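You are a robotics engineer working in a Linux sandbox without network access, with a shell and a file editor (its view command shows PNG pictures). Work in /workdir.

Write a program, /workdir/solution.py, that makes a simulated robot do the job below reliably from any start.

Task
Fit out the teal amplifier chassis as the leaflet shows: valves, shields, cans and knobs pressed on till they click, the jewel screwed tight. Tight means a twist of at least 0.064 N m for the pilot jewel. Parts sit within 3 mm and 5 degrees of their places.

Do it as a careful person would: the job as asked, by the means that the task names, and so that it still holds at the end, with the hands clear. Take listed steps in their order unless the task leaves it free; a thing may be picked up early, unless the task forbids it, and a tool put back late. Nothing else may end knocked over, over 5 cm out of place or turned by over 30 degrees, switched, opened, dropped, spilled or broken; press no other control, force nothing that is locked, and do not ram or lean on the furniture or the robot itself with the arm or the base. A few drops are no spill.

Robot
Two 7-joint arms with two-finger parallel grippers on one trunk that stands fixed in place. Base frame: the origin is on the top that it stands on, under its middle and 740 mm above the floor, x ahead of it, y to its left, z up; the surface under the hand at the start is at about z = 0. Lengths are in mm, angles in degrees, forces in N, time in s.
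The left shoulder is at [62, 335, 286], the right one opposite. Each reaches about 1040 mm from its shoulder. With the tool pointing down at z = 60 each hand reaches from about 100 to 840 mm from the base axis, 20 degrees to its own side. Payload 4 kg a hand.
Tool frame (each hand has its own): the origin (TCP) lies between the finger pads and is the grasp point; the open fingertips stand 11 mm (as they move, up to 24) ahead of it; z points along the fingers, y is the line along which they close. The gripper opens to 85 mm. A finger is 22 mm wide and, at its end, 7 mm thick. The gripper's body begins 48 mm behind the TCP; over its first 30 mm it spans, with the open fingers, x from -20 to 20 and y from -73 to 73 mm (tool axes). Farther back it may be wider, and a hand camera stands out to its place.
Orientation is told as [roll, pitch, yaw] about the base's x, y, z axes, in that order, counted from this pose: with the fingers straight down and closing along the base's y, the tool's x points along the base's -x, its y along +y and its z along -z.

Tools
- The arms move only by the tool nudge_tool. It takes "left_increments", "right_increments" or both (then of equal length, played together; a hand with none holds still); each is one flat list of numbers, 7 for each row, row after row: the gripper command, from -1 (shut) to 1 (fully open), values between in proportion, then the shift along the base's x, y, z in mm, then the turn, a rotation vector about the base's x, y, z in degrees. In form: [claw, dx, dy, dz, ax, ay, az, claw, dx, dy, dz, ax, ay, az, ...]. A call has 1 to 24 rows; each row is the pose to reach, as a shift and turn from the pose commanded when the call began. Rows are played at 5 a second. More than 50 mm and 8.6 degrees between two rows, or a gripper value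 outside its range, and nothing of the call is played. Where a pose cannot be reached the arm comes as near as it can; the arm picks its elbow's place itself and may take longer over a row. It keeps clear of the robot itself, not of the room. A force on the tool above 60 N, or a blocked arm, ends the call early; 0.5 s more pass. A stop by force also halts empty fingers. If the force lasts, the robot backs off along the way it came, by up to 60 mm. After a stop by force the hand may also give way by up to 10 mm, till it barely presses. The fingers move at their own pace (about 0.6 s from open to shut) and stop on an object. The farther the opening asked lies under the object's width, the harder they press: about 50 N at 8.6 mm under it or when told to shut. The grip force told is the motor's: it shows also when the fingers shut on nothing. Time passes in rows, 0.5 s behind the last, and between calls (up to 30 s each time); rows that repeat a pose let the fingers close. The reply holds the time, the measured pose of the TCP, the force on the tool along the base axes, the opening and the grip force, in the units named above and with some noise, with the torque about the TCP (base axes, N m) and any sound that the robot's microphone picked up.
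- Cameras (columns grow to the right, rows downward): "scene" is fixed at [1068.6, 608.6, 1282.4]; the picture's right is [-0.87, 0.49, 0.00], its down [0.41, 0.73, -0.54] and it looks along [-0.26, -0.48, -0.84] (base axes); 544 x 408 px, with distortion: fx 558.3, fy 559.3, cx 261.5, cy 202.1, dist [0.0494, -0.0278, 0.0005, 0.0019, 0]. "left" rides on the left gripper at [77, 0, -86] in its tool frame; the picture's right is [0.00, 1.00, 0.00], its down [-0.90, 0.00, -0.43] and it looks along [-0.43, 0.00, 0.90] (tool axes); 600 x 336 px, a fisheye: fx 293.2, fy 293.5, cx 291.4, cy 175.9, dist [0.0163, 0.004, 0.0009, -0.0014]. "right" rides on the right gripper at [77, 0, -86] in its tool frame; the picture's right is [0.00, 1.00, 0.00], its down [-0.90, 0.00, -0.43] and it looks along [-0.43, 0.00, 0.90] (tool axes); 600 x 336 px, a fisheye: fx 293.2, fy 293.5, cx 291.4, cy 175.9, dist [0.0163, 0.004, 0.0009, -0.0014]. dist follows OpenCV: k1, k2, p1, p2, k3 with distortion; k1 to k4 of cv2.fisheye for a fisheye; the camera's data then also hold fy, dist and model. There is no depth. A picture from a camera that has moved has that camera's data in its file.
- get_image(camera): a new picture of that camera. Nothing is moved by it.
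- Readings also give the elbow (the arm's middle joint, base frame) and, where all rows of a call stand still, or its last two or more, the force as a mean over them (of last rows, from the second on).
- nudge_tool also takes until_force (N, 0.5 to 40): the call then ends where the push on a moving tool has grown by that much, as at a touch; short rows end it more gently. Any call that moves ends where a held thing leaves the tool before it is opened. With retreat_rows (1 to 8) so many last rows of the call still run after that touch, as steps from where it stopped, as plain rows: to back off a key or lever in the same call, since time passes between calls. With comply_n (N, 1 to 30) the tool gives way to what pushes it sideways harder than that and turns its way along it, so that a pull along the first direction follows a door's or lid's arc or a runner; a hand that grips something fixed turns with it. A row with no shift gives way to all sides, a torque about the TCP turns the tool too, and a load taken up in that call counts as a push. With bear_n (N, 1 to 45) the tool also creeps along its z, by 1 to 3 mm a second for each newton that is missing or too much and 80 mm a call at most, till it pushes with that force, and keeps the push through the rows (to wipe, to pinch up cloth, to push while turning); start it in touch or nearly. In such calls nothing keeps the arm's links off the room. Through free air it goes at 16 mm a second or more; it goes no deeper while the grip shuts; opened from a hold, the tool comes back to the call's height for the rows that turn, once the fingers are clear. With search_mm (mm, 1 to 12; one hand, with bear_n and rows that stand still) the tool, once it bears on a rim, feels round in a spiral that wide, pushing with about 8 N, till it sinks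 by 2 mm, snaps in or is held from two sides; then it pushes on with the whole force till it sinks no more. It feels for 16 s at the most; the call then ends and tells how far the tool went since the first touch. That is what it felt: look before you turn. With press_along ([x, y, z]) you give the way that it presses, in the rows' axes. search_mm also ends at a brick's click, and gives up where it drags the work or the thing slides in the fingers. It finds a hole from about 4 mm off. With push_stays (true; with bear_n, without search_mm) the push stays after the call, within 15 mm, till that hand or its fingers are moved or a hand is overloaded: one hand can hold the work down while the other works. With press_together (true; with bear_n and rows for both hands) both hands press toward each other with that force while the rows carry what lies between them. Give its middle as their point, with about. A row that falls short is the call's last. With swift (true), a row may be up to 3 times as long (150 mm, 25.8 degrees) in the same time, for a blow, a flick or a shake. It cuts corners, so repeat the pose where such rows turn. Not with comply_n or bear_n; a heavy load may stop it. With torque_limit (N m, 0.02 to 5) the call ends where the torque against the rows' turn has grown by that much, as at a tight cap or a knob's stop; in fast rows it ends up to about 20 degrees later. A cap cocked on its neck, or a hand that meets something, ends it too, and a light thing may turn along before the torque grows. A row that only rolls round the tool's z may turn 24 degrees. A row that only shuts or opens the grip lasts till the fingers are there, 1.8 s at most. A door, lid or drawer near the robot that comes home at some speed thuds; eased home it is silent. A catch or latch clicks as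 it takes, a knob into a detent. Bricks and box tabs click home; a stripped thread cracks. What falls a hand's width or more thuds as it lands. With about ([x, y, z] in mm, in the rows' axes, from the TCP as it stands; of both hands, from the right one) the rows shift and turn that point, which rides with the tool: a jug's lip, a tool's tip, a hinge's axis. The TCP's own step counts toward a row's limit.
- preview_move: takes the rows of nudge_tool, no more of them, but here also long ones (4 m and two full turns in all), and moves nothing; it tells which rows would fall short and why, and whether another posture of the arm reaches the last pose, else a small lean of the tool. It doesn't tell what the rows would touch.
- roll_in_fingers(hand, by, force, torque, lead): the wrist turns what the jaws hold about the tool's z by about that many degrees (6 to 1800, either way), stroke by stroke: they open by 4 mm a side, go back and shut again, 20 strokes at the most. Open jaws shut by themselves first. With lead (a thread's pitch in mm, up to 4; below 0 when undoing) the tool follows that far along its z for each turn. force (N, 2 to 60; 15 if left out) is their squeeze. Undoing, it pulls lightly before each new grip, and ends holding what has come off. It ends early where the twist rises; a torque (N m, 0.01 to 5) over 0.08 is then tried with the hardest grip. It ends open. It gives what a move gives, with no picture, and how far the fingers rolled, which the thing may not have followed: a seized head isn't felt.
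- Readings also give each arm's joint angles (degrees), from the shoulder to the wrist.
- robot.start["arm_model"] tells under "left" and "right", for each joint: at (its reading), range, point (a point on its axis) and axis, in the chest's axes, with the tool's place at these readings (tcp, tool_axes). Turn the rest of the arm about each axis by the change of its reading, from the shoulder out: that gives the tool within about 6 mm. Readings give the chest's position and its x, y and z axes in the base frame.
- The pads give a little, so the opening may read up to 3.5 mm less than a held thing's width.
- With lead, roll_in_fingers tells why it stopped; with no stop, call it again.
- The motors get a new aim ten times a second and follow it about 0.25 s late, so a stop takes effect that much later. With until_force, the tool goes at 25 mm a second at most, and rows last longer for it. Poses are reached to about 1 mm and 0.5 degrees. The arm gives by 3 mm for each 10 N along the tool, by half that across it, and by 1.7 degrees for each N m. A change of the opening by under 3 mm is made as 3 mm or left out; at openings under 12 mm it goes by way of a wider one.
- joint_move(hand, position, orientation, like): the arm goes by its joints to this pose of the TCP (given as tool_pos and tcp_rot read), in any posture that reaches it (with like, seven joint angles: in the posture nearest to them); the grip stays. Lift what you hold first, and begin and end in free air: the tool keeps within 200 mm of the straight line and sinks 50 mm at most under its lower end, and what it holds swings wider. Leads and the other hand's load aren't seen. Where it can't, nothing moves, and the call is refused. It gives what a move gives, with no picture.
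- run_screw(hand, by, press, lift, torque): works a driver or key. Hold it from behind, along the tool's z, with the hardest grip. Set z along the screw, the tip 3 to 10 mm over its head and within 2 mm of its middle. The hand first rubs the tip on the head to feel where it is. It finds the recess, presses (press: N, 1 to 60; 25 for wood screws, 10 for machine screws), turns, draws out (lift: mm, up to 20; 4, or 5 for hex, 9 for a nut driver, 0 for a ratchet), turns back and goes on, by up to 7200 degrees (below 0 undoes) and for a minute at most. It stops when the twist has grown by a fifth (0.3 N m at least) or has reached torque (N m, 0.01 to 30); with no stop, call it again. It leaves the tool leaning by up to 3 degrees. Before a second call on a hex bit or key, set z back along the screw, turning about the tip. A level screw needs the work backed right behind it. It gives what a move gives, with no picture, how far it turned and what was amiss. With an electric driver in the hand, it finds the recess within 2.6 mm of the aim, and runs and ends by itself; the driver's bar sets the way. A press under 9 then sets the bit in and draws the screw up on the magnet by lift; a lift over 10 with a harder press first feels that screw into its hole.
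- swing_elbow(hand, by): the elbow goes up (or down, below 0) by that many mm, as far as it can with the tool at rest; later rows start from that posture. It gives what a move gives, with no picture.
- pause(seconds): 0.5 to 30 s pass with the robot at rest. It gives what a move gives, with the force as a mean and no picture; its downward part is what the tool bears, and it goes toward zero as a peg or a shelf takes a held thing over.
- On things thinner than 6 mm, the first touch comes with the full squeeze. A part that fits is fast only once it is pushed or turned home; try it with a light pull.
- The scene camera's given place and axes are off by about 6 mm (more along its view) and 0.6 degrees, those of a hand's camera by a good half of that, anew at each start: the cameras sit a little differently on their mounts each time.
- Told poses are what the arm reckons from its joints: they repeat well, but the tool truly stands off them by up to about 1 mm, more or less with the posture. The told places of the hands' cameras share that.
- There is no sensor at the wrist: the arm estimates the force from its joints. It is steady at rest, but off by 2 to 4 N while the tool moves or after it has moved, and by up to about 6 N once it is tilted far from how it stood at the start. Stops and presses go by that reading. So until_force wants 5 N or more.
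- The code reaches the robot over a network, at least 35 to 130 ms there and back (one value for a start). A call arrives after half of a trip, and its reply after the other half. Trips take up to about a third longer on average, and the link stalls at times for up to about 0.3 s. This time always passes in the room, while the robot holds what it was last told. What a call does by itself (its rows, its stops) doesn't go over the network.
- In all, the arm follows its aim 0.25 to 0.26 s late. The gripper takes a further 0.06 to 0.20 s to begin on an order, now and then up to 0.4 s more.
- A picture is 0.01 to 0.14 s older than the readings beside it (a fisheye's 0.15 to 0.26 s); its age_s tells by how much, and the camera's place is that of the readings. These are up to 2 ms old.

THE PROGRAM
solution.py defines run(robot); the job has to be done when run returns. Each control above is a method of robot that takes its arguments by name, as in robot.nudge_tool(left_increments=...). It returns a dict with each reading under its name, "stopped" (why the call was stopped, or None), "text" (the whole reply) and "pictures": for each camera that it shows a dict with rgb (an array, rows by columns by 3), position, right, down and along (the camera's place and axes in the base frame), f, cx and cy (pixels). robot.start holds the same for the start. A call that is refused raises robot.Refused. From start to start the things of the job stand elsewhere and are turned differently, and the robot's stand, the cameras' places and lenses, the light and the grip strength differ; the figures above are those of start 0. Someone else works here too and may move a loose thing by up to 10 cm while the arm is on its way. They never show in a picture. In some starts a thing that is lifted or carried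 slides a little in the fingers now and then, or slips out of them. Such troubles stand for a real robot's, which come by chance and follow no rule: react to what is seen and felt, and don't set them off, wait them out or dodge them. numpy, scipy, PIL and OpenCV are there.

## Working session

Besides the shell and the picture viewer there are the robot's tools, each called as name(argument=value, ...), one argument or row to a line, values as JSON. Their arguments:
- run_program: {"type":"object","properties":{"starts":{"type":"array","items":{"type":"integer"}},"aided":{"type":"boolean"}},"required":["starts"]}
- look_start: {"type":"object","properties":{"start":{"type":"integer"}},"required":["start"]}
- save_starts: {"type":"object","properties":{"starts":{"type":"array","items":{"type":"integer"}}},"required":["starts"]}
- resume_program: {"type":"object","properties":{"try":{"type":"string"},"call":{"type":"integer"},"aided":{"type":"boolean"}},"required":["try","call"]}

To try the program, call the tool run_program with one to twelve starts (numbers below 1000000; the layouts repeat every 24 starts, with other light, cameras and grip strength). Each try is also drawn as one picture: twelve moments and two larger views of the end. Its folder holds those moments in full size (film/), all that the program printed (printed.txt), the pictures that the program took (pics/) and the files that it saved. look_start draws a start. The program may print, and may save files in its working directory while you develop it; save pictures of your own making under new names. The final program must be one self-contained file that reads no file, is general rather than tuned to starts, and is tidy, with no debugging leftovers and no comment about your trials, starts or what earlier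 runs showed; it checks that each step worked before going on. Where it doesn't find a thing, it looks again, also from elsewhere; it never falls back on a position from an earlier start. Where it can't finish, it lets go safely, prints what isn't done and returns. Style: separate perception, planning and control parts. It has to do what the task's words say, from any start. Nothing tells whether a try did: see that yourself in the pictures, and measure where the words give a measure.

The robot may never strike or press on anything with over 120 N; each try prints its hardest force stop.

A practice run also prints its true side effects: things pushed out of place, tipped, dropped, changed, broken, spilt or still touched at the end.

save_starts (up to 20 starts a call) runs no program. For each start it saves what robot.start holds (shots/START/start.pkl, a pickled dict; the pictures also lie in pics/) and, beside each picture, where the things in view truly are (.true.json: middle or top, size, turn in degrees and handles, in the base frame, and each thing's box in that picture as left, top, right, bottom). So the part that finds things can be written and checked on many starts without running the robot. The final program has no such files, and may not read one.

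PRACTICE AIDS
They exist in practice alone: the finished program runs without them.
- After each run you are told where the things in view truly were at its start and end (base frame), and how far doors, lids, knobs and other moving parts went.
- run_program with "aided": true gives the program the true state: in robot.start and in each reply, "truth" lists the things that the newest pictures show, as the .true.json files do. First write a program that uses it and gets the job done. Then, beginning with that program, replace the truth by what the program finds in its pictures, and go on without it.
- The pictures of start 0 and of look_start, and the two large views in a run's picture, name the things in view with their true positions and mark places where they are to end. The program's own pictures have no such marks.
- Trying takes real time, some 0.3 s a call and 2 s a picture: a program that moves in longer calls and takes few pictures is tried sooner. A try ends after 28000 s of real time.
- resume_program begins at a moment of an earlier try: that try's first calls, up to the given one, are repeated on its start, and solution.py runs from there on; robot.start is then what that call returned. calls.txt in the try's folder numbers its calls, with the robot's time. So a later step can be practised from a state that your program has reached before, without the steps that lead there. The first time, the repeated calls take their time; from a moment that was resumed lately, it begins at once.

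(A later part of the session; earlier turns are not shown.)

```bash
cd /workdir && ls && ls src dev nets && tail -5 nets/n4.log && ps aux | grep train | head -3
```

```text
build.py
data
dev
nets
pics
runs
shots
solution.py
src
start0
tmp
dev:
__pycache__
calib.py
cam.py
collect.py
ex.py
export.py
head.py
label.py
lib.py
mkdata.py
net.py
scene0.py
tr.sh
train.py

nets:
n1.pkl
n2.log
n2.pkl
n2b.pkl
n3.log
n3.pkl
n3b.pkl
n4.log
n4.pkl

src:
a_models.py
b1_camera.py
b2_network.py
b3_view.py
b4_fit.py
c_kinematics.py
e_control.py
500 178 ce 0.5279 off 5.70 axis 0.653
750 277 ce 0.5023 off 5.55 axis 0.642
1000 381 ce 0.4993 off 5.51 axis 0.626
1250 479 ce 0.4986 off 5.52 axis 0.619
1500 567 ce 0.5007 off 5.41 axis 0.601
agent     9542  0.0  0.0   4320  2700 ?        S    09:10   0:00 grep train
```

```bash
cd /workdir && cat src/a_models.py src/b1_camera.py src/b2_network.py
```

```text
"""Fit out the valve amplifier chassis as its leaflet shows.

The file has five parts: models of the things, perception, planning, control and the job itself.
The table of the segmentation network's weights closes it. Lengths are in mm, angles in degrees,
forces in N. Poses are 4 x 4 matrices in the base frame.
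"""
import base64
import functools
import itertools
import lzma
from dataclasses import dataclass, field

import cv2
import numpy as np
from scipy.optimize import least_squares
from scipy.spatial.transform import Rotation

# ======================================================================================
# Models
# ======================================================================================

UP = np.array([0.0, 0.0, 1.0])
TOOL_DOWN = np.diag([-1.0, 1.0, -1.0])


def unit(v):
    v = np.asarray(v, float)
    return v / np.maximum(np.linalg.norm(v, axis=-1, keepdims=True), 1e-9)


def dot(a, b):
    return np.sum(a * b, axis=-1)


def angle_between(a, b):
    return np.degrees(np.arccos(np.clip(dot(unit(a), unit(b)), -1, 1)))


def wrap(angle):
    return (angle + 180) % 360 - 180


def turn(axis, angle):
    """Rotation matrices about an axis; the angle may be an array."""
    vectors = np.asarray(angle, float)[..., None] * unit(axis)
    return Rotation.from_rotvec(vectors.reshape(-1, 3), degrees=True).as_matrix().reshape(vectors.shape + (3,))


def turn_vector(rotation):
    return Rotation.from_matrix(rotation).as_rotvec(degrees=True)


def pose_of(position, rotation):
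    position, rotation = np.asarray(position, float), np.asarray(rotation, float)
    pose = np.zeros(np.broadcast_shapes(position.shape[:-1], rotation.shape[:-2]) + (4, 4))
    pose[..., :3, :3], pose[..., :3, 3], pose[..., 3, 3] = rotation, position, 1
    return pose


def shifted(pose, offset):
    return pose_of(pose[..., :3, 3] + offset, pose[..., :3, :3])


def apply(pose, points):
    return np.asarray(points, float) @ np.swapaxes(pose[..., :3, :3], -1, -2) + pose[..., None, :3, 3]


def frame_along(axis):
    """A rotation whose z is the axis and whose y is level."""
    level = np.cross(UP, axis)
    y = unit(level) if np.linalg.norm(level) > 1e-6 else np.array([0.0, 1.0, 0.0])
    return np.stack([np.cross(y, axis), y, axis], axis=-1)


@dataclass(frozen=True, eq=False)
class Kind:
    """A solid of revolution: convex pieces, each a list of (height over the foot, radius)."""
    name: str
    pieces: tuple
    plug: float = 0.0
    hold: tuple = (0.0, 0.0)
    width: float = 0.0

    @property
    def length(self):
        return self.pieces[-1][-1][0]

    @property
    def radius(self):
        return max(r for piece in self.pieces for _, r in piece)


RECTIFIER = Kind("rectifier valve", (((0, 9), (11, 9)), ((11, 16.3), (31, 16.3)),
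                                     ((31, 15.6), (67, 15.6), (73, 12.5), (77.5, 7), (79, 2))), 11, (11, 68), 32)
POWER_VALVE = Kind("power valve", (((0, 9), (11, 9)), ((11, 18.5), (31, 18.5)),
                                   ((31, 18), (78, 18), (85, 14.5), (91, 8), (93, 2))), 11, (11, 80), 37)
SMALL_VALVE = Kind("small valve", (((0, 5.5), (7, 5.5)), ((7, 9.8), (45, 9.8), (50, 7.5), (53, 3), (55, 0.8))),
                   7, (7, 46), 20)
SHIELD = Kind("valve shield", (((0, 13.4), (62, 13.4)),), 0, (0, 62), 27)
CAN = Kind("capacitor can", (((0, 9), (11, 9)), ((11, 15.7), (59, 15.7))), 11, (11, 59), 31.5)
KNOB = Kind("control knob", (((0, 13.3), (3, 13.3)), ((3, 11.6), (20, 10.8))), 0, (3, 20), 24)
JEWEL = Kind("pilot jewel", (((0, 11), (13, 11)), ((13, 9.6), (17, 9.2), (20.5, 5.5), (22, 1))), 0, (0, 15), 23)
BIG_SOCKET = Kind("big socket", (((0, 16.6),),))
SMALL_SOCKET = Kind("small socket", (((0, 11.3),),))
SHAFT = Kind("shaft", (((0, 6), (3, 6)), ((3, 3), (15, 3))))
STUD = Kind("stud", (((0, 10), (3, 10)), ((3, 4.5), (11, 4.5))))
BIG_RING = Kind("big holder ring", (((0, 19), (12, 19)),))
SMALL_RING = Kind("small holder ring", (((0, 15.5), (8, 15.5)),))
LEAD_PLUG = Kind("test lead's plug", (((0, 2.5), (15, 5.5)), ((15, 7.3), (49, 7.3)), ((49, 3.2), (79, 3.2))))
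PART_KINDS = (RECTIFIER, POWER_VALVE, SMALL_VALVE, SHIELD, CAN, KNOB, JEWEL)
KINDS = PART_KINDS + (BIG_SOCKET, SMALL_SOCKET, SHAFT, STUD, BIG_RING, SMALL_RING, LEAD_PLUG)
MOUNT_FOOT = {BIG_SOCKET: 69.0, SMALL_SOCKET: 65.0, SHAFT: 57.0, STUD: 57.0}


@dataclass(eq=False)
class Body:
    """A thing of some kind in its place; the axis runs from its foot to its top."""
    kind: Kind
    centre: np.ndarray
    axis: np.ndarray = field(default_factory=UP.copy)
    sureness: float = 0.0
    evidence: int = 0

    def at(self, height):
        return self.centre + (np.asarray(height, float)[..., None] - self.kind.length / 2) * self.axis

    @property
    def tilt(self):
        return float(angle_between(self.axis, UP))

    def moved(self, pose):
        return Body(self.kind, apply(pose, [self.centre])[0], pose[:3, :3] @ self.axis)


def level_pose(x, y, yaw):
    return pose_of(np.stack(np.broadcast_arrays(x, y, 0.0), axis=-1), turn(UP, yaw))


def standing(kind, foot):
    return Body(kind, np.asarray(foot, float) + UP * kind.length / 2)


BOARD_TOP = 12.0
DECK_TOP = 57.0
# Boxes of the chassis in its own frame, as (middle, half size): the deck and two transformers.
CHASSIS_BOXES = (((0, 0, 34.5), (185, 100, 22.5)), ((-139, 68, 84.5), (32, 23, 27.5)), ((148.5, 68, 84.5), (25, 23, 27.5)))


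@dataclass(frozen=True)
class Place:
    """A place on the deck: the part that goes there, the mount that takes it, and the seated foot's height."""
    kind: Kind
    mount: Kind
    xy: tuple
    seat: float


SMALL_XY = ((0, 2), (62, 2), (124, 2))
LEAFLET_STEPS = (
    (Place(RECTIFIER, BIG_SOCKET, (-56, 66), 58),) + tuple(Place(POWER_VALVE, BIG_SOCKET, (x, 66), 58) for x in (12, 80)),
    tuple(Place(SMALL_VALVE, SMALL_SOCKET, xy, 58) for xy in SMALL_XY),
    tuple(Place(SHIELD, SMALL_SOCKET, xy, 57) for xy in SMALL_XY),
    tuple(Place(CAN, BIG_SOCKET, (x, -4), 58) for x in (-140, -72)),
    (Place(JEWEL, STUD, (-140, -66), 59.5),) + tuple(Place(KNOB, SHAFT, (x, -62), 60) for x in (-50, 12, 74, 136)),
)
MOUNTS = {place.xy: place.mount for step in LEAFLET_STEPS for place in step}

# The board in its own frame: half its size, the table's edges round it and the rings that it carries.
BOARD_HALF = (158.0, 379.0, 6.0)
TABLE_FRONT, TABLE_SIDE = 198.0, 488.0
BOARD_RINGS = [standing(BIG_RING if y < 0 or (x, y) == (-115, 260) else SMALL_RING, (x, y, BOARD_TOP))
               for x in (-115, -40) for y in (-335, -260, 260, 335)]
LEAFLET_HALF, LEAFLET_LEAN = (2.0, 211.0, 148.5), 28.0

FULL_OPENING = 85.0
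PAD_LENGTH = 37.5
PAD_HALF_WIDTH = 11.0
CAMERA_IN_TOOL = pose_of([77, 0, -86], np.array([[0, 1, 0], [-0.9029, 0, -0.4298], [-0.4298, 0, 0.9029]]).T)


def tip_ahead(opening):
    """How far the fingertips stand ahead of the TCP; the fingers swing on 57 mm links."""
    return 24.3 - 57 + np.sqrt(57 ** 2 - (opening / 2 - 5.4) ** 2)


# ======================================================================================
# Perception
# ======================================================================================

def small_pose(values):
    """A pose from a shift and a rotation vector."""
    return pose_of(values[:3], Rotation.from_rotvec(values[3:], degrees=True).as_matrix())


class Fisheye:
    """The lens of a hand camera; points and rays are in the camera's axes."""

    def __init__(self, picture):
        self.focal = np.array([picture["f"], picture["fy"]])
        self.middle = np.array([picture["cx"], picture["cy"]])
        self.terms = np.append(picture["dist"][::-1], 1)

    def project(self, points):
        off_axis = np.arctan2(np.linalg.norm(points[..., :2], axis=-1), points[..., 2])
        bent = off_axis * np.polyval(self.terms, off_axis ** 2)
        return unit(points[..., :2]) * bent[..., None] * self.focal + self.middle

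    def rays(self, pixels):
        flat = (pixels - self.middle) / self.focal
        off_axis = bent = np.linalg.norm(flat, axis=-1, keepdims=True)
        for _ in range(5):
            off_axis = bent / np.polyval(self.terms, off_axis ** 2)
        return np.concatenate([unit(flat) * np.sin(off_axis), np.cos(off_axis)], axis=-1)


def finger_mask(lens, mount, opening, shape):
    """The pixels that the hand's own fingers may cover."""
    tip, half = tip_ahead(opening), opening / 2
    blocks = ([(x, half + y, tip - back) for x in (-12, 12) for y, back in ((-0.5, -1), (8, -1), (15, 7), (-0.5, 39), (15, 39))],
              [(x, half + y, tip - back) for x in (-15, 15) for y, back in ((-1, 36), (16, 32), (30, 42), (32, 56), (0, 56))],
              [(x, y, z) for x in (-20, 20) for y, z in ((half - 1, tip - 38), (half + 12, tip - 38), (4, -70), (30, -70))],
              [(x, y, z) for x in (-12, 12) for y, z in ((half + 28, tip - 42), (half, tip - 50), (30, -80),
                                                         (62 + opening / 7, -62 - opening / 5))])
    mask = np.zeros(shape, np.uint8)
    for block in blocks:
        for side in (1, -1):
            corners = apply(np.linalg.inv(CAMERA_IN_TOOL @ mount), np.array(block) * [1, side, 1])
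            cv2.fillConvexPoly(mask, cv2.convexHull(np.round(lens.project(corners)).astype(np.int32)), 1)
    return cv2.dilate(mask, np.ones((5, 5))) > 0


# The network is a small U-net. A layer adds to its input ("same"), halves the picture ("down") or
# doubles it ("up"), and has so many filters, each of which is used in four quarter turns.
LAYERS = (("same", 8), ("down", 12), ("same", 12), ("down", 16), ("same", 16), ("down", 20), ("same", 20), ("same", 20),
          ("up", 16), ("same", 16), ("up", 12), ("same", 12), ("up", 8), ("same", 8), ("same", 8))
CLASSES = ("background",) + KINDS + ("leaflet", "cloth")


@functools.cache
def network_filters():
    """The filters and biases: of the first layer, of LAYERS, and of the four outputs from coarse to fine."""
    widths = [8] + [width for _, width in LAYERS]
    shapes = [(4, 4, 3, 1, 8)] + [(3, 3, a, 4, b) for a, b in itertools.pairwise(widths)]
    shapes += [(1, 1, width, 4, len(CLASSES) + 3) for width in (20, 16, 12, 8)]
    data, offset, filters = lzma.decompress(base64.b85decode("".join(WEIGHTS.split()))), 0, []
    for shape in shapes:
        numbers = np.frombuffer(data, "<f4", 1 + shape[-1], offset)
        steps = np.frombuffer(data, np.int8, int(np.prod(shape)), offset + numbers.nbytes)
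        offset += numbers.nbytes + steps.nbytes
        copies = [np.rot90(np.roll(steps.reshape(shape) * numbers[0], k, 3), k) for k in range(4)]
        filters.append((np.stack(copies, axis=-1).reshape(*shape[:2], -1, 4 * shape[-1]), np.repeat(numbers[1:], 4)))
    return filters


def convolve(maps, weights, bias, stride=1):
    padded = np.pad(maps, ((1, 1), (1, 1), (0, 0)))
    rows, columns = maps.shape[:2]
    result = np.tile(bias, (rows // stride, columns // stride, 1))
    for i, j in np.ndindex(weights.shape[:2]):
        result += padded[i:i + rows:stride, j:j + columns:stride] @ weights[i, j]
    return result


def segment(rgb):
    """For each cell of 2 x 2 pixels: the chance of each class, the way to its thing's middle and that thing's axis."""
    filters = network_filters()
    outputs = iter(filters[-4:])
    maps, skipped, total = convolve((np.sqrt(rgb / np.float32(255)) - 0.6) * 4, *filters[0], stride=2), [], 0
    for (step, _), layer in zip(LAYERS, filters[1:]):
        active = np.maximum(maps, 0)
        if step == "same":
            maps = maps + convolve(active, *layer)
        elif step == "down":
            skipped.append(maps)
            maps = convolve(cv2.resize(active, None, fx=0.5, fy=0.5), *layer)
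        else:
            total = cv2.resize(total + active @ next(outputs)[0][0, 0], None, fx=2, fy=2)
            maps = skipped.pop() + convolve(active, *layer).repeat(2, axis=0).repeat(2, axis=1)
    weights, bias = next(outputs)
    total = (total + np.maximum(maps, 0) @ weights[0, 0] + bias).reshape(*maps.shape[:2], -1, 4)
    levels = total[..., :-2, :].mean(axis=-1)
    arrows = (total[..., -2:, [0, 3]] - total[..., -2:, [2, 1]]) / 2
    odds = np.exp(levels[..., :-1] - levels[..., :-1].max(axis=-1, keepdims=True))
    return odds / odds.sum(axis=-1, keepdims=True), arrows[..., 0, :] * 8, np.dstack([arrows[..., 1, :], levels[..., -1]])
```

```bash
cd /workdir && cat src/b3_view.py src/b4_fit.py
```

```text
PIXELS_PER_MM = 1.5


@dataclass(eq=False)
class Camera:
    """A hand camera. The mount is its true pose in its told one."""
    mount: np.ndarray = field(default_factory=lambda: np.eye(4))


@dataclass(eq=False)
class Sighting:
    """A thing in one view: its cells by kind, the ray to its middle and its axis (short where unsure)."""
    view: "View"
    cells: np.ndarray
    local_ray: np.ndarray
    local_axis: np.ndarray

    @property
    def kind(self):
        return KINDS[int(np.argmax(self.cells))]

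    @property
    def ray(self):
        return self.view.pose[:3, :3] @ self.local_ray

    @property
    def axis(self):
        return self.view.pose[:3, :3] @ self.local_axis

    def at_height(self, z):
        return self.view.eye + self.ray * (z - self.view.eye[2]) / min(self.ray[2], -0.01)


class View:
    """What the network finds in a hand camera's picture of things that lie at about some distance."""

    def __init__(self, picture, camera, opening, distance):
        self.camera, self.lens = camera, Fisheye(picture)
        axes = np.column_stack([picture["right"], picture["down"], picture["along"]])
        self.told = pose_of(picture["position"], Rotation.from_matrix(axes).as_matrix())
        rgb = np.ascontiguousarray(picture["rgb"])
        scale = min(PIXELS_PER_MM * distance / picture["f"], 1.4)
        size = [16 * round(pixels * scale / 16) for pixels in rgb.shape[1::-1]]
        self.chance, to_middle, axes = segment(cv2.resize(rgb, size, interpolation=cv2.INTER_AREA if scale < 0.9 else cv2.INTER_LINEAR))
        self.cell = 2 * np.divide(rgb.shape[1::-1], size)
        hidden = finger_mask(self.lens, camera.mount, opening, rgb.shape[:2]) | (cv2.blur(rgb, (5, 5)).max(axis=-1) < 3)
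        self.clear = cv2.resize(hidden.astype(np.float32), self.chance.shape[1::-1], interpolation=cv2.INTER_AREA) == 0
        self.clear[[0, -1]] = self.clear[:, [0, -1]] = False
        cells = np.dstack(np.indices(self.clear.shape)[::-1])
        self.part_chance = self.chance[..., 1:1 + len(PART_KINDS)].sum(axis=-1)
        fixture_chance = self.chance[..., 1:1 + len(KINDS)].sum(axis=-1) - self.part_chance
        self.sightings, self.outlines = [], {}
        for loose, chance, usable in ((True, self.part_chance, self.clear),
                                      (False, fixture_chance, self.clear & (self.part_chance < 0.3))):
            inside = usable & (chance > 0.5)
            self.sightings += self._group((cells + to_middle)[inside], self.chance[inside], axes[inside])
            self.outlines[loose] = self._trace(chance, usable, cells, cells + to_middle)

    @property
    def pose(self):
        return self.told @ self.camera.mount

    @property
    def eye(self):
        return self.pose[:3, 3]

    def _rays(self, cells):
        return self.lens.rays((cells + 0.5) * self.cell - 0.5)

    def _group(self, votes, chances, axes):
        """Things are where many cells agree on a middle."""
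        margin = 12
        heap = np.zeros(np.add(self.clear.shape, 2 * margin), np.float32)
        np.add.at(heap, tuple(np.clip(np.round(votes[:, ::-1]).astype(int) + margin, 0, np.subtract(heap.shape, 1)).T), 1)
        heap = cv2.GaussianBlur(heap, (0, 0), 2)
        peaks = np.argwhere((heap == cv2.dilate(heap, np.ones((9, 9)))) & (heap > 0.35))[:, ::-1] - margin
        if not len(peaks):
            return []
        distances = np.linalg.norm(votes[:, None] - peaks, axis=-1)
        sightings = []
        for k in range(len(peaks)):
            members = (distances.argmin(axis=1) == k) & (distances[:, k] < 7)
            if members.sum() >= 12:
                ray = self._rays(np.median(votes[members], axis=0))
                to_ray = turn(np.cross(UP, ray), angle_between(UP, ray))
                sightings.append(Sighting(self, chances[members, 1:1 + len(KINDS)].sum(axis=0), ray,
                                          to_ray @ axes[members].mean(axis=0)))
        return sightings

    def _trace(self, chance, usable, cells, votes):
        """Rays to where the chance passes one half, and to the middle of the thing that each point belongs to."""
        points, middles = [], []
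        for a, b in itertools.permutations((slice(1, None), slice(None, -1))):
            for inner, outer in ((a, b), ((slice(None), a), (slice(None), b))):
                edge = usable[inner] & usable[outer] & (chance[inner] > 0.5) & (chance[outer] <= 0.5)
                share = (chance[inner][edge] - 0.5) / (chance[inner][edge] - chance[outer][edge])
                points.append(cells[inner][edge] + share[:, None] * (cells[outer][edge] - cells[inner][edge]))
                middles.append(votes[inner][edge])
        return self._rays(np.concatenate(points)), self._rays(np.concatenate(middles))

    def sample(self, values, points):
        """A map's values where points appear, and whether each point is in the picture's clear part."""
        pixels = self.lens.project((np.asarray(points) - self.eye) @ self.pose[:3, :3])
        cells = np.clip((pixels + 0.5) / self.cell, 0, np.subtract(self.clear.shape[::-1], 1)).astype(int)
        return values[cells[..., 1], cells[..., 0]], self.clear[cells[..., 1], cells[..., 0]]

    def outline_near(self, body, reach, most=70):
        """Rays (camera axes) of the outline points that belong to a body and lie within reach of its outline."""
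        rays, middles = self.outlines[body.kind in PART_KINDS]
        local = body.moved(np.linalg.inv(self.pose))
        rays = rays[np.linalg.norm(middles * np.linalg.norm(local.centre) - local.centre, axis=1)
                    < reach + 6 + body.kind.length / 6]
        rays = rays[abs(outline_gap(local, np.zeros(3), rays)) < reach]
        return rays[np.linspace(0, len(rays) - 1, min(len(rays), most)).astype(int)]


def outline_gap(body, eyes, rays):
    """How far each ray passes outside a body's outline; below 0 it meets the body."""
    around = np.linspace(0, 2 * np.pi, 32, endpoint=False)
    across = unit(np.cross(rays, body.axis + 1e-6))
    lengthwise = np.cross(rays, across)
    foot = body.at(0) - eyes
    beside = dot(across, foot)[:, None] * np.cos(around) + dot(lengthwise, foot)[:, None] * np.sin(around)
    rise = (lengthwise @ body.axis)[:, None] * np.sin(around)
    girth = np.sqrt(np.maximum(1 - rise ** 2, 0))
    extents = [functools.reduce(np.maximum, (height * rise + radius * girth for height, radius in piece))
               for piece in body.kind.pieces]
    return np.min([-(beside + extent).min(axis=1) for extent in extents], axis=0)


def fit_outlines(build, spread, views, reaches=(6, 2.5)):
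    """Fit the values, from zero, for which the bodies of build(values) match the outlines in the views.

    The spread tells how far each value is expected to be from zero. Returns the values and
    the number of outline points that they explain.
    """
    values, explained = np.zeros(len(spread)), 0
    for reach in reaches:
        traced = [[view.outline_near(body, reach) for view in views] for body in build(values)]
        count = sum(len(rays) for per_view in traced for rays in per_view)

        def misfit(trial):
            bodies, poses = build(trial), [view.pose for view in views]
            gaps = [outline_gap(body, np.repeat([pose[:3, 3] for pose in poses], [len(rays) for rays in per_view], axis=0),
                                np.concatenate([rays @ pose[:3, :3].T for rays, pose in zip(per_view, poses)]))
                    for body, per_view in zip(bodies, traced)]
            gaps = np.concatenate(gaps) / (reach / 5)
            return np.concatenate([np.sign(gaps) * np.sqrt(np.log1p(gaps ** 2)) * reach / 5, trial / spread])

        if count < 8:
            return values, 0
        result = least_squares(misfit, values, x_scale=spread, ftol=1e-3, max_nfev=12)
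        values, explained = result.x, int(np.sum(abs(result.fun[:count]) < 0.7))
    build(values)
    return values, explained


def fit_body(body, views, spread=(6, 6, 6, 20, 20), **options):
    """A body fitted to its outlines, and the number of points that it explains."""
    frame = frame_along(body.axis)

    def build(values):
        return [Body(body.kind, body.centre + values[:3], unit(frame @ [*np.radians(values[3:]), 1]))]

    values, explained = fit_outlines(build, np.array(spread, float), views, **options)
    return build(values)[0], explained


def meeting_point(sightings):
    """The point nearest to the sightings' rays, and its largest distance from one of them."""
    across = np.array([np.eye(3) - np.outer(s.ray, s.ray) for s in sightings])
    eyes = np.array([s.view.eye for s in sightings])
    point = np.linalg.lstsq(across.sum(axis=0), np.einsum("nij,nj->i", across, eyes), rcond=None)[0]
    return point, np.linalg.norm(np.einsum("nij,nj->ni", across, point - eyes), axis=1).max()


def match_sightings(sightings):
    """Group the sightings of one thing from different views, the best borne out groups first."""
    eyes, rays = np.array([s.view.eye for s in sightings]), np.array([s.ray for s in sightings])
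    shares = unit([s.cells for s in sightings])
    groups = []
    for i, j in itertools.combinations(range(len(sightings)), 2):
        if shares[i] @ shares[j] < 0.4 or sightings[i].view is sightings[j].view or angle_between(rays[i], rays[j]) < 10:
            continue
        point, miss = meeting_point([sightings[i], sightings[j]])
        if miss < 5 and 0 < point[2] < 125:
            misses = np.linalg.norm(np.cross(point - eyes, rays), axis=1)
            near = [k for k in np.argsort(-misses) if misses[k] < 8 and shares[k] @ (shares[i] + shares[j]) > 0.6]
            group = list({sightings[k].view: k for k in near}.values())
            groups.append((np.sum(1 - misses[group] / 12) - max(point[2] - 35, 0) / 200, group))
    free, result = set(range(len(sightings))), []
    for _, group in sorted(groups, reverse=True):
        if len(group) > 1 and free.issuperset(group):
            free -= set(group)
            result.append([sightings[k] for k in group])
    return result, [sightings[k] for k in free]


def body_from(group, views):
    """The body that a group of sightings shows; its `sureness` tells how clear it is which end is its foot."""
    kind = KINDS[int(np.argmax(sum(s.cells for s in group)))]
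    centre, voted = meeting_point(group)[0], sum(s.axis for s in group)
    start = Body(kind, centre, unit(voted))
    if np.linalg.norm(voted) < 0.75 * len(group):
        trials = [start] + [Body(kind, centre, turn(UP, yaw)[:, 0]) for yaw in range(0, 180, 20)]
        start = max(trials, key=lambda trial: sum(len(view.outline_near(trial, 2.5, 1000)) for view in views))
    body, explained = fit_body(start, views)
    if body.axis @ voted < 0:
        body, explained = fit_body(Body(kind, body.centre, -body.axis), views)
    body.sureness, body.evidence = float(body.axis @ voted), explained
    return body


def find_layout(template, views):
    """The level pose in which most of a template's bodies are sighted, and how many of them are."""
    heights = {body.kind: body.centre[2] for body in template}
    sightings = [s for view in views for s in view.sightings if s.kind in heights and s.ray[2] < -0.45]
    if len(sightings) < 2:
        return None, 0
    points = np.array([s.at_height(heights[s.kind])[:2] for s in sightings])
    own = np.array([body.centre[:2] for body in template])
    alike = np.array([[s.kind is body.kind for body in template] for s in sightings])
    best = (0, None, None)
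    for yaw in range(0, 360, 2):
        origins = (points[:, None] - own @ turn(UP, yaw)[:2, :2].T)[alike]
        support = np.maximum(1 - np.sum((origins[:, None] - origins) ** 2, axis=-1) / 14 ** 2, 0)
        k = np.argmax(support.sum(axis=1))
        if support[k].sum() > best[0]:
            best = (support[k].sum(), level_pose(*np.average(origins, 0, support[k]), yaw), support[k] > 0)
    return best[1], len(set(np.nonzero(alike)[1][best[2]]))


def fit_layout(pose, template, views, cameras=(), reaches=(8, 4, 2)):
    """Refine a template's level pose and, with it, the mounts of some cameras. Also returns the points explained."""
    mounts = [camera.mount for camera in cameras]

    def build(values):
        for k, camera in enumerate(cameras):
            camera.mount = mounts[k] @ small_pose(values[3 + 6 * k:9 + 6 * k])
        return [body.moved(pose @ level_pose(*values[:3])) for body in template]

    values, explained = fit_outlines(build, np.array([5, 5, 2] + [4, 4, 4, 0.6, 0.6, 0.6] * len(cameras)), views, reaches)
    return pose @ level_pose(*values[:3]), explained
```

```bash
cd /workdir && cat src/c_kinematics.py src/e_control.py dev/collect.py
```

```text
# ======================================================================================
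# Planning
# ======================================================================================

SHOULDERS = {"left": np.array([61.0, 333.0, 286.0]), "right": np.array([61.0, -333.0, 286.0])}
UPPER_ARM, FOREARM, WRIST_TO_TCP = 421.0, 314.3, 309.5
LONGEST_REACH = 728.0


class Posture:
    """The elbow-up posture of an arm for one tool pose or many."""

    def __init__(self, side, poses):
        z = poses[..., :3, 2]
        self.wrist = poses[..., :3, 3] - WRIST_TO_TCP * z
        span = self.wrist - SHOULDERS[side]
        self.reach = np.linalg.norm(span, axis=-1)
        along = np.minimum((UPPER_ARM ** 2 - FOREARM ** 2 + self.reach ** 2) / (2 * self.reach), UPPER_ARM)
        level = unit(np.cross(UP, span))
        self.elbow = (SHOULDERS[side] + along[..., None] * unit(span)
                      + np.sqrt(UPPER_ARM ** 2 - along ** 2)[..., None] * np.cross(unit(span), level))
        forearm = unit(self.wrist - self.elbow)
        hinge = unit(np.cross(forearm, z))
        back = -poses[..., :3, 1]
        self.bend = angle_between(forearm, z)
        self.swing = np.degrees(np.arctan2(dot(np.cross(level, hinge), forearm), dot(level, hinge)))
        self.twist = np.degrees(np.arctan2(dot(np.cross(hinge, back), z), dot(hinge, back)))

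    @property
    def ease(self):
        """Distance from the nearest limit, in degrees or thirds of a centimetre; below 0 is out of reach."""
        return np.min([(LONGEST_REACH - self.reach) / 3, (self.reach - 300) / 3, 113 - self.bend, self.bend - 18,
                       125 - abs(self.swing), 168 - abs(self.twist)], axis=0)


def hand_spheres(opening):
    """Spheres (x, y, z, radius) in the tool frame that fill the fingers, and those that fill the rest."""
    tip, half = tip_ahead(opening), opening / 2
    finger = [(x, half + y, tip - 0.5, 0.5) for x in (-10.5, 0, 10.5) for y in (0.5, 6.5)]
    finger += [(x, half + 3.5, tip - back, 3.5) for x in (-7.5, 0, 7.5) for back in (4, 11, 18, 26, 34)]
    finger += [(x, half + 9.5, tip - back, 3.5) for x in (-6, 6) for back in (11, 20, 30)]
    finger += [(x, half + y, tip - 45, 7) for x in (-10, 10) for y in (7,)] + [(x, half + 19, tip - 48, 7) for x in (-6, 6)]
    knuckle, rocker = np.array([half + 19, tip - 48]), np.array([50 + opening / 7.5, -66 - opening / 4])
    finger += [(0, *(knuckle + share * (rocker - knuckle)), 8) for share in (0.25, 0.5, 0.75, 1)]
    finger += [(x, (half + 7) * (1 - share) + 13 * share, (tip - 45) * (1 - share) - 80 * share, 7)
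               for x in (-12, 12) for share in (0.25, 0.5)]
    fingers = np.array(finger + [(x, -y, z, r) for x, y, z, r in finger])
    rest = [(0, y, -69, 21) for y in (-20, 0, 20)] + [(0, y, -92, 21) for y in (-26, 26)]
    rest += [(0, 0, -z, 40) for z in (128, 160, 195)] + [(0, 0, -z, 47) for z in (235, 275, 310)]
    rest += [(x, y, -z, 13) for x in (-46,) for y in (-9, 9) for z in (95, 116)] + [(52, 0, -118, 13)]
    rest += [(x, y, -z, 14) for y in (-6, 6) for x, z in ((73, 102), (84, 96), (80, 114), (91, 108))]
    rest += [(66, y, -157, 19) for y in (-30, 0, 30)]
    return fingers, np.array(rest, float)


class Obstacles:
    """Boxes and cylinders above the table, with the distance of spheres from them."""

    def __init__(self, boxes=(), bodies=()):
        self.solids = [(pose, np.asarray(half, float)) for pose, half in boxes]
        for body in bodies:
            for piece in body.kind.pieces:
                low, high = piece[0][0], piece[-1][0]
                self.solids.append((pose_of(body.at((low + high) / 2), frame_along(body.axis)),
                                    np.array([max(r for _, r in piece), (high - low) / 2])))

    def gap(self, poses, spheres, enough=15.0):
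        """The least distance from any solid of the spheres that ride with each pose, up to `enough`."""
        points = apply(poses, spheres[:, :3]).reshape(-1, 3).astype(np.float32)
        radii = np.resize(spheres[:, 3], len(points)).astype(np.float32)
        gaps = np.full(len(points), enough, np.float32)
        columns = np.ascontiguousarray(points.T)
        for pose, half in self.solids:
            bound = abs(pose[:3, :3]) @ (half if len(half) == 3 else half[[0, 0, 1]]) + enough
            near = np.flatnonzero(abs(columns[0] - np.float32(pose[0, 3])) - radii < bound[0])
            for k in (1, 2):
                near = near[abs(columns[k, near] - pose[k, 3]) - radii[near] < bound[k]]
            local = abs((points[near] - pose[:3, 3]) @ pose[:3, :3])
            if len(half) == 2:
                local = np.stack([np.hypot(local[:, 0], local[:, 1]), local[:, 2]], axis=1)
            out = local - half
            distance = np.linalg.norm(np.maximum(out, 0), axis=1) + np.minimum(out.max(axis=1), 0)
            gaps[near] = np.minimum(gaps[near], distance - radii[near])
        return gaps.reshape(poses.shape[:-2] + (len(spheres),)).min(axis=-1)


def split_turn(rotation):
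    """A tool's orientation as a lean from straight down (a rotation vector) after a turn about the vertical."""
    z = rotation[:, 2]
    lean = unit(np.cross(-UP, z)) * angle_between(-UP, z)
    level = Rotation.from_rotvec(-lean, degrees=True).as_matrix() @ rotation @ TOOL_DOWN
    return lean, np.degrees(np.arctan2(level[1, 0], level[0, 0]))


def glide(start, goal, extra_turns=0, step=40.0, step_angle=7.5):
    """Poses from start (left out) to goal, in a straight line, with so many whole extra turns about the vertical."""
    (lean_a, yaw_a), (lean_b, yaw_b) = split_turn(start[:3, :3]), split_turn(goal[:3, :3])
    yaw = wrap(yaw_b - yaw_a) + 360 * extra_turns
    shift = goal[:3, 3] - start[:3, 3]
    count = int(np.ceil(max(np.linalg.norm(shift) / step, (abs(yaw) + np.linalg.norm(lean_b - lean_a)) / step_angle, 1)))
    share = np.arange(1, count + 1) / count
    leans = Rotation.from_rotvec(lean_a + share[:, None] * (lean_b - lean_a), degrees=True).as_matrix()
    return pose_of(start[:3, 3] + share[:, None] * shift, leans @ turn(UP, yaw_a + share * yaw) @ TOOL_DOWN)


def glide_within_twist(side, start, goal, twist, **steps):
    """The glide to goal that ends with the last joint, now at `twist`, inside its range."""
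    path = glide(start, goal, step_angle=4)
    twists = Posture(side, np.concatenate([start[None], path])).twist
    end = twist + wrap(twists[0] - twist) + wrap(np.diff(twists)).sum()
    return glide(start, goal, int(np.round(end / 360)), **steps)


def camera_aimed(target, direction, distance, yaw):
    """The tool pose whose camera sees the target from a direction, at the middle of the picture's free part."""
    rotation = turn(UP, yaw) @ TOOL_DOWN
    sight = rotation @ CAMERA_IN_TOOL[:3, :3] @ unit([0, -0.12, 1])
    lean = unit(np.cross(sight, -direction)) * angle_between(sight, -direction)[..., None]
    rotation = Rotation.from_rotvec(lean, degrees=True).as_matrix() @ rotation
    return pose_of(target + np.asarray(distance)[..., None] * direction - rotation @ CAMERA_IN_TOOL[:3, 3], rotation)


# ======================================================================================
# Control
# ======================================================================================

class Arm:
    """One arm with its gripper. It keeps the commanded pose, from which the robot counts every row."""

    def __init__(self, robot, side):
        self.robot, self.side = robot, side
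        self.reply = robot.start
        self.aim = self.pose
        self.opening = FULL_OPENING

    def reading(self, name):
        return self.reply[f"{self.side}_{name}"]

    @property
    def pose(self):
        rotation = Rotation.from_euler("xyz", self.reading("tcp_rot"), degrees=True).as_matrix() @ TOOL_DOWN
        return pose_of(self.reading("tool_pos"), rotation)

    @property
    def twist(self):
        """The last joint's angle, counted about the tool's z."""
        model = self.robot.start["arm_model"][self.side]
        sense = np.sign(np.dot(model["axis"][6], model["tool_axes"][2]))
        return sense * self.reading("joint angles")[6]

    def heard(self, sound):
        return any(line.startswith("heard") and sound in line for line in self.reply["text"].splitlines())

    def play(self, poses, **options):
        """Play poses as rows. False if the robot stopped before their end."""
        for first in range(0, len(poses), 24):
            chunk = np.asarray(poses[first:first + 24])
            rows = np.column_stack([np.full(len(chunk), 2 * self.opening / FULL_OPENING - 1),
                                    chunk[:, :3, 3] - self.aim[:3, 3],
                                    turn_vector(chunk[:, :3, :3] @ self.aim[:3, :3].T)])
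            self.reply = self.robot.nudge_tool(**{f"{self.side}_increments": rows.ravel().tolist()}, **options)
            if self.reply["stopped"] or "bear_n" in options:
                self.aim = self.pose
                return not self.reply["stopped"]
            self.aim = chunk[-1]
        return True

    def miss(self, goal):
        """How far the tool is from a pose: (mm, degrees)."""
        pose = self.pose
        return (np.linalg.norm(pose[:3, 3] - goal[:3, 3]), np.linalg.norm(turn_vector(pose[:3, :3] @ goal[:3, :3].T)))

    def set_opening(self, opening):
        self.opening = float(np.clip(opening, 0, FULL_OPENING))
        self.play([self.aim] * 2)
import pickle,time
def run(robot):
    rng=np.random.default_rng(int(abs(robot.start['pictures']['left']['rgb'][::7,::7].astype(int).sum())))
    arms={s:Arm(robot,s) for s in SHOULDERS}
    truth=robot.start['truth'];ch=truth[0]
    cpose=pose_of([ch['centre'][0],ch['centre'][1],0],turn(UP,ch['yaw']))
    boxes=[(cpose@pose_of(m,np.eye(3)),h) for m,h in CHASSIS_BOXES]+[(pose_of([600,0,0],np.eye(3)),(600,800,12))]
    boxes+=[(pose_of(t['centre'],np.eye(3)),(50,50,50 if t['tilt']<20 and t['size'][2]>30 else 25)) for t in truth[1:]]
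    rear=min(560,max(440,np.mean([t['centre'][0] for t in truth[1:]])-130))
    boxes+=[(pose_of([rear-230,0,0],np.eye(3)),(170,320,310)),(pose_of([rear-200,-400,0],np.eye(3)),(170,150,160))]
    obs=Obstacles(boxes);sp=np.vstack(hand_spheres(85.))
    def travel(a,goal):
        for z in (0,190,240,300,380):
            s=shifted(a.aim,UP*max(0,z-a.aim[2,3]));g=shifted(goal,UP*max(0,z-goal[2,3]))
            path=np.concatenate([glide(a.aim,s),glide_within_twist(a.side,s,g,a.twist),glide(g,goal)])
            if obs.gap(path,sp).min()>10 and Posture(a.side,path).reach.max()<733: break
        else: return False
        ok=a.play(list(path)+[goal])
        m=a.miss(goal);P=Posture(a.side,goal)
        el=np.array(a.reading('elbow'));u=unit(P.wrist-SHOULDERS[a.side])
        sw=angle_between(np.cross(u,el-SHOULDERS[a.side]),np.cross(u,P.elbow-SHOULDERS[a.side]))
        log.append((a.side,ok,np.round(m,1),int(sw),int(P.reach),[int(v) for v in (P.swing,P.bend,P.twist)],[int(v) for v in a.reading('joint angles')],a.reply['time'],a.reply['stopped']))
        if m[0]>3 or m[1]>2: a.aim=a.pose
        return True
    log=[];shots=[]
    park={s:pose_of([400,np.sign(SHOULDERS[s][1])*420,330],turn(UP,np.sign(SHOULDERS[s][1])*70)@TOOL_DOWN) for s in arms}
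    arms['right'].play(glide_within_twist('right',arms['right'].aim,park['right'],arms['right'].twist))
    for side,a in arms.items():
        sg=np.sign(SHOULDERS[side][1])
        a.play(glide(a.aim,pose_of([max(a.aim[0,3],rear+40),a.aim[1,3],max(a.aim[2,3],330)],a.aim[:3,:3])))
        mine=[np.array(t['centre']) for t in truth[1:] if t['centre'][1]*sg>0]
        targets=[apply(cpose,[[x,0,60]])[0] for x in (-110,-70,0,0,70,110)]+[mine[i%len(mine)] for i in rng.permutation(16)[:14]]
        views=[]
        for k,t in enumerate(targets):
            n=200;az=rng.uniform(0,2*np.pi,n);ti=np.radians(rng.uniform(0,48,n))
            d=np.stack([np.sin(ti)*np.cos(az),np.sin(ti)*np.sin(az),np.cos(ti)],-1)
            T=camera_aimed(t+rng.normal(0,15,(n,3))*[1,1,0],d,rng.uniform(170,215,n)+rng.choice([0,0,30,70,120]),rng.uniform(-180,180,n))
            good=np.flatnonzero((Posture(side,T).ease>3)&(obs.gap(T,sp)>14)&(angle_between(T[:,:3,2],-UP)<50))
            if len(good): views.append(T[good[0]])
        while views:
            cost=[np.linalg.norm(v[:3,3]-a.aim[:3,3])/40+abs(Posture(side,v).twist-a.twist)/7.5 for v in views]
            v=views.pop(int(np.argmin(cost)));a.opening=float(rng.choice([85,85,85,60,45,35]))
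            if not travel(a,v): continue
            r=robot.get_image(camera=side)
            shots.append(dict(r['pictures'][side],side=side,tool=a.pose,width=a.reading('width'),truth=r['truth'],time=a.reply['time']))
        a.opening=85.
        if side=='left':
            a.play(glide(a.aim,shifted(a.aim,UP*max(0,200-a.aim[2,3]))));travel(a,pose_of([rear+30,420,300],park[side][:3,:3]))
    pickle.dump(shots,open('shots.pkl','wb'));open('log.txt','w').write('\n'.join(map(str,log)))
    print(len(shots))
```

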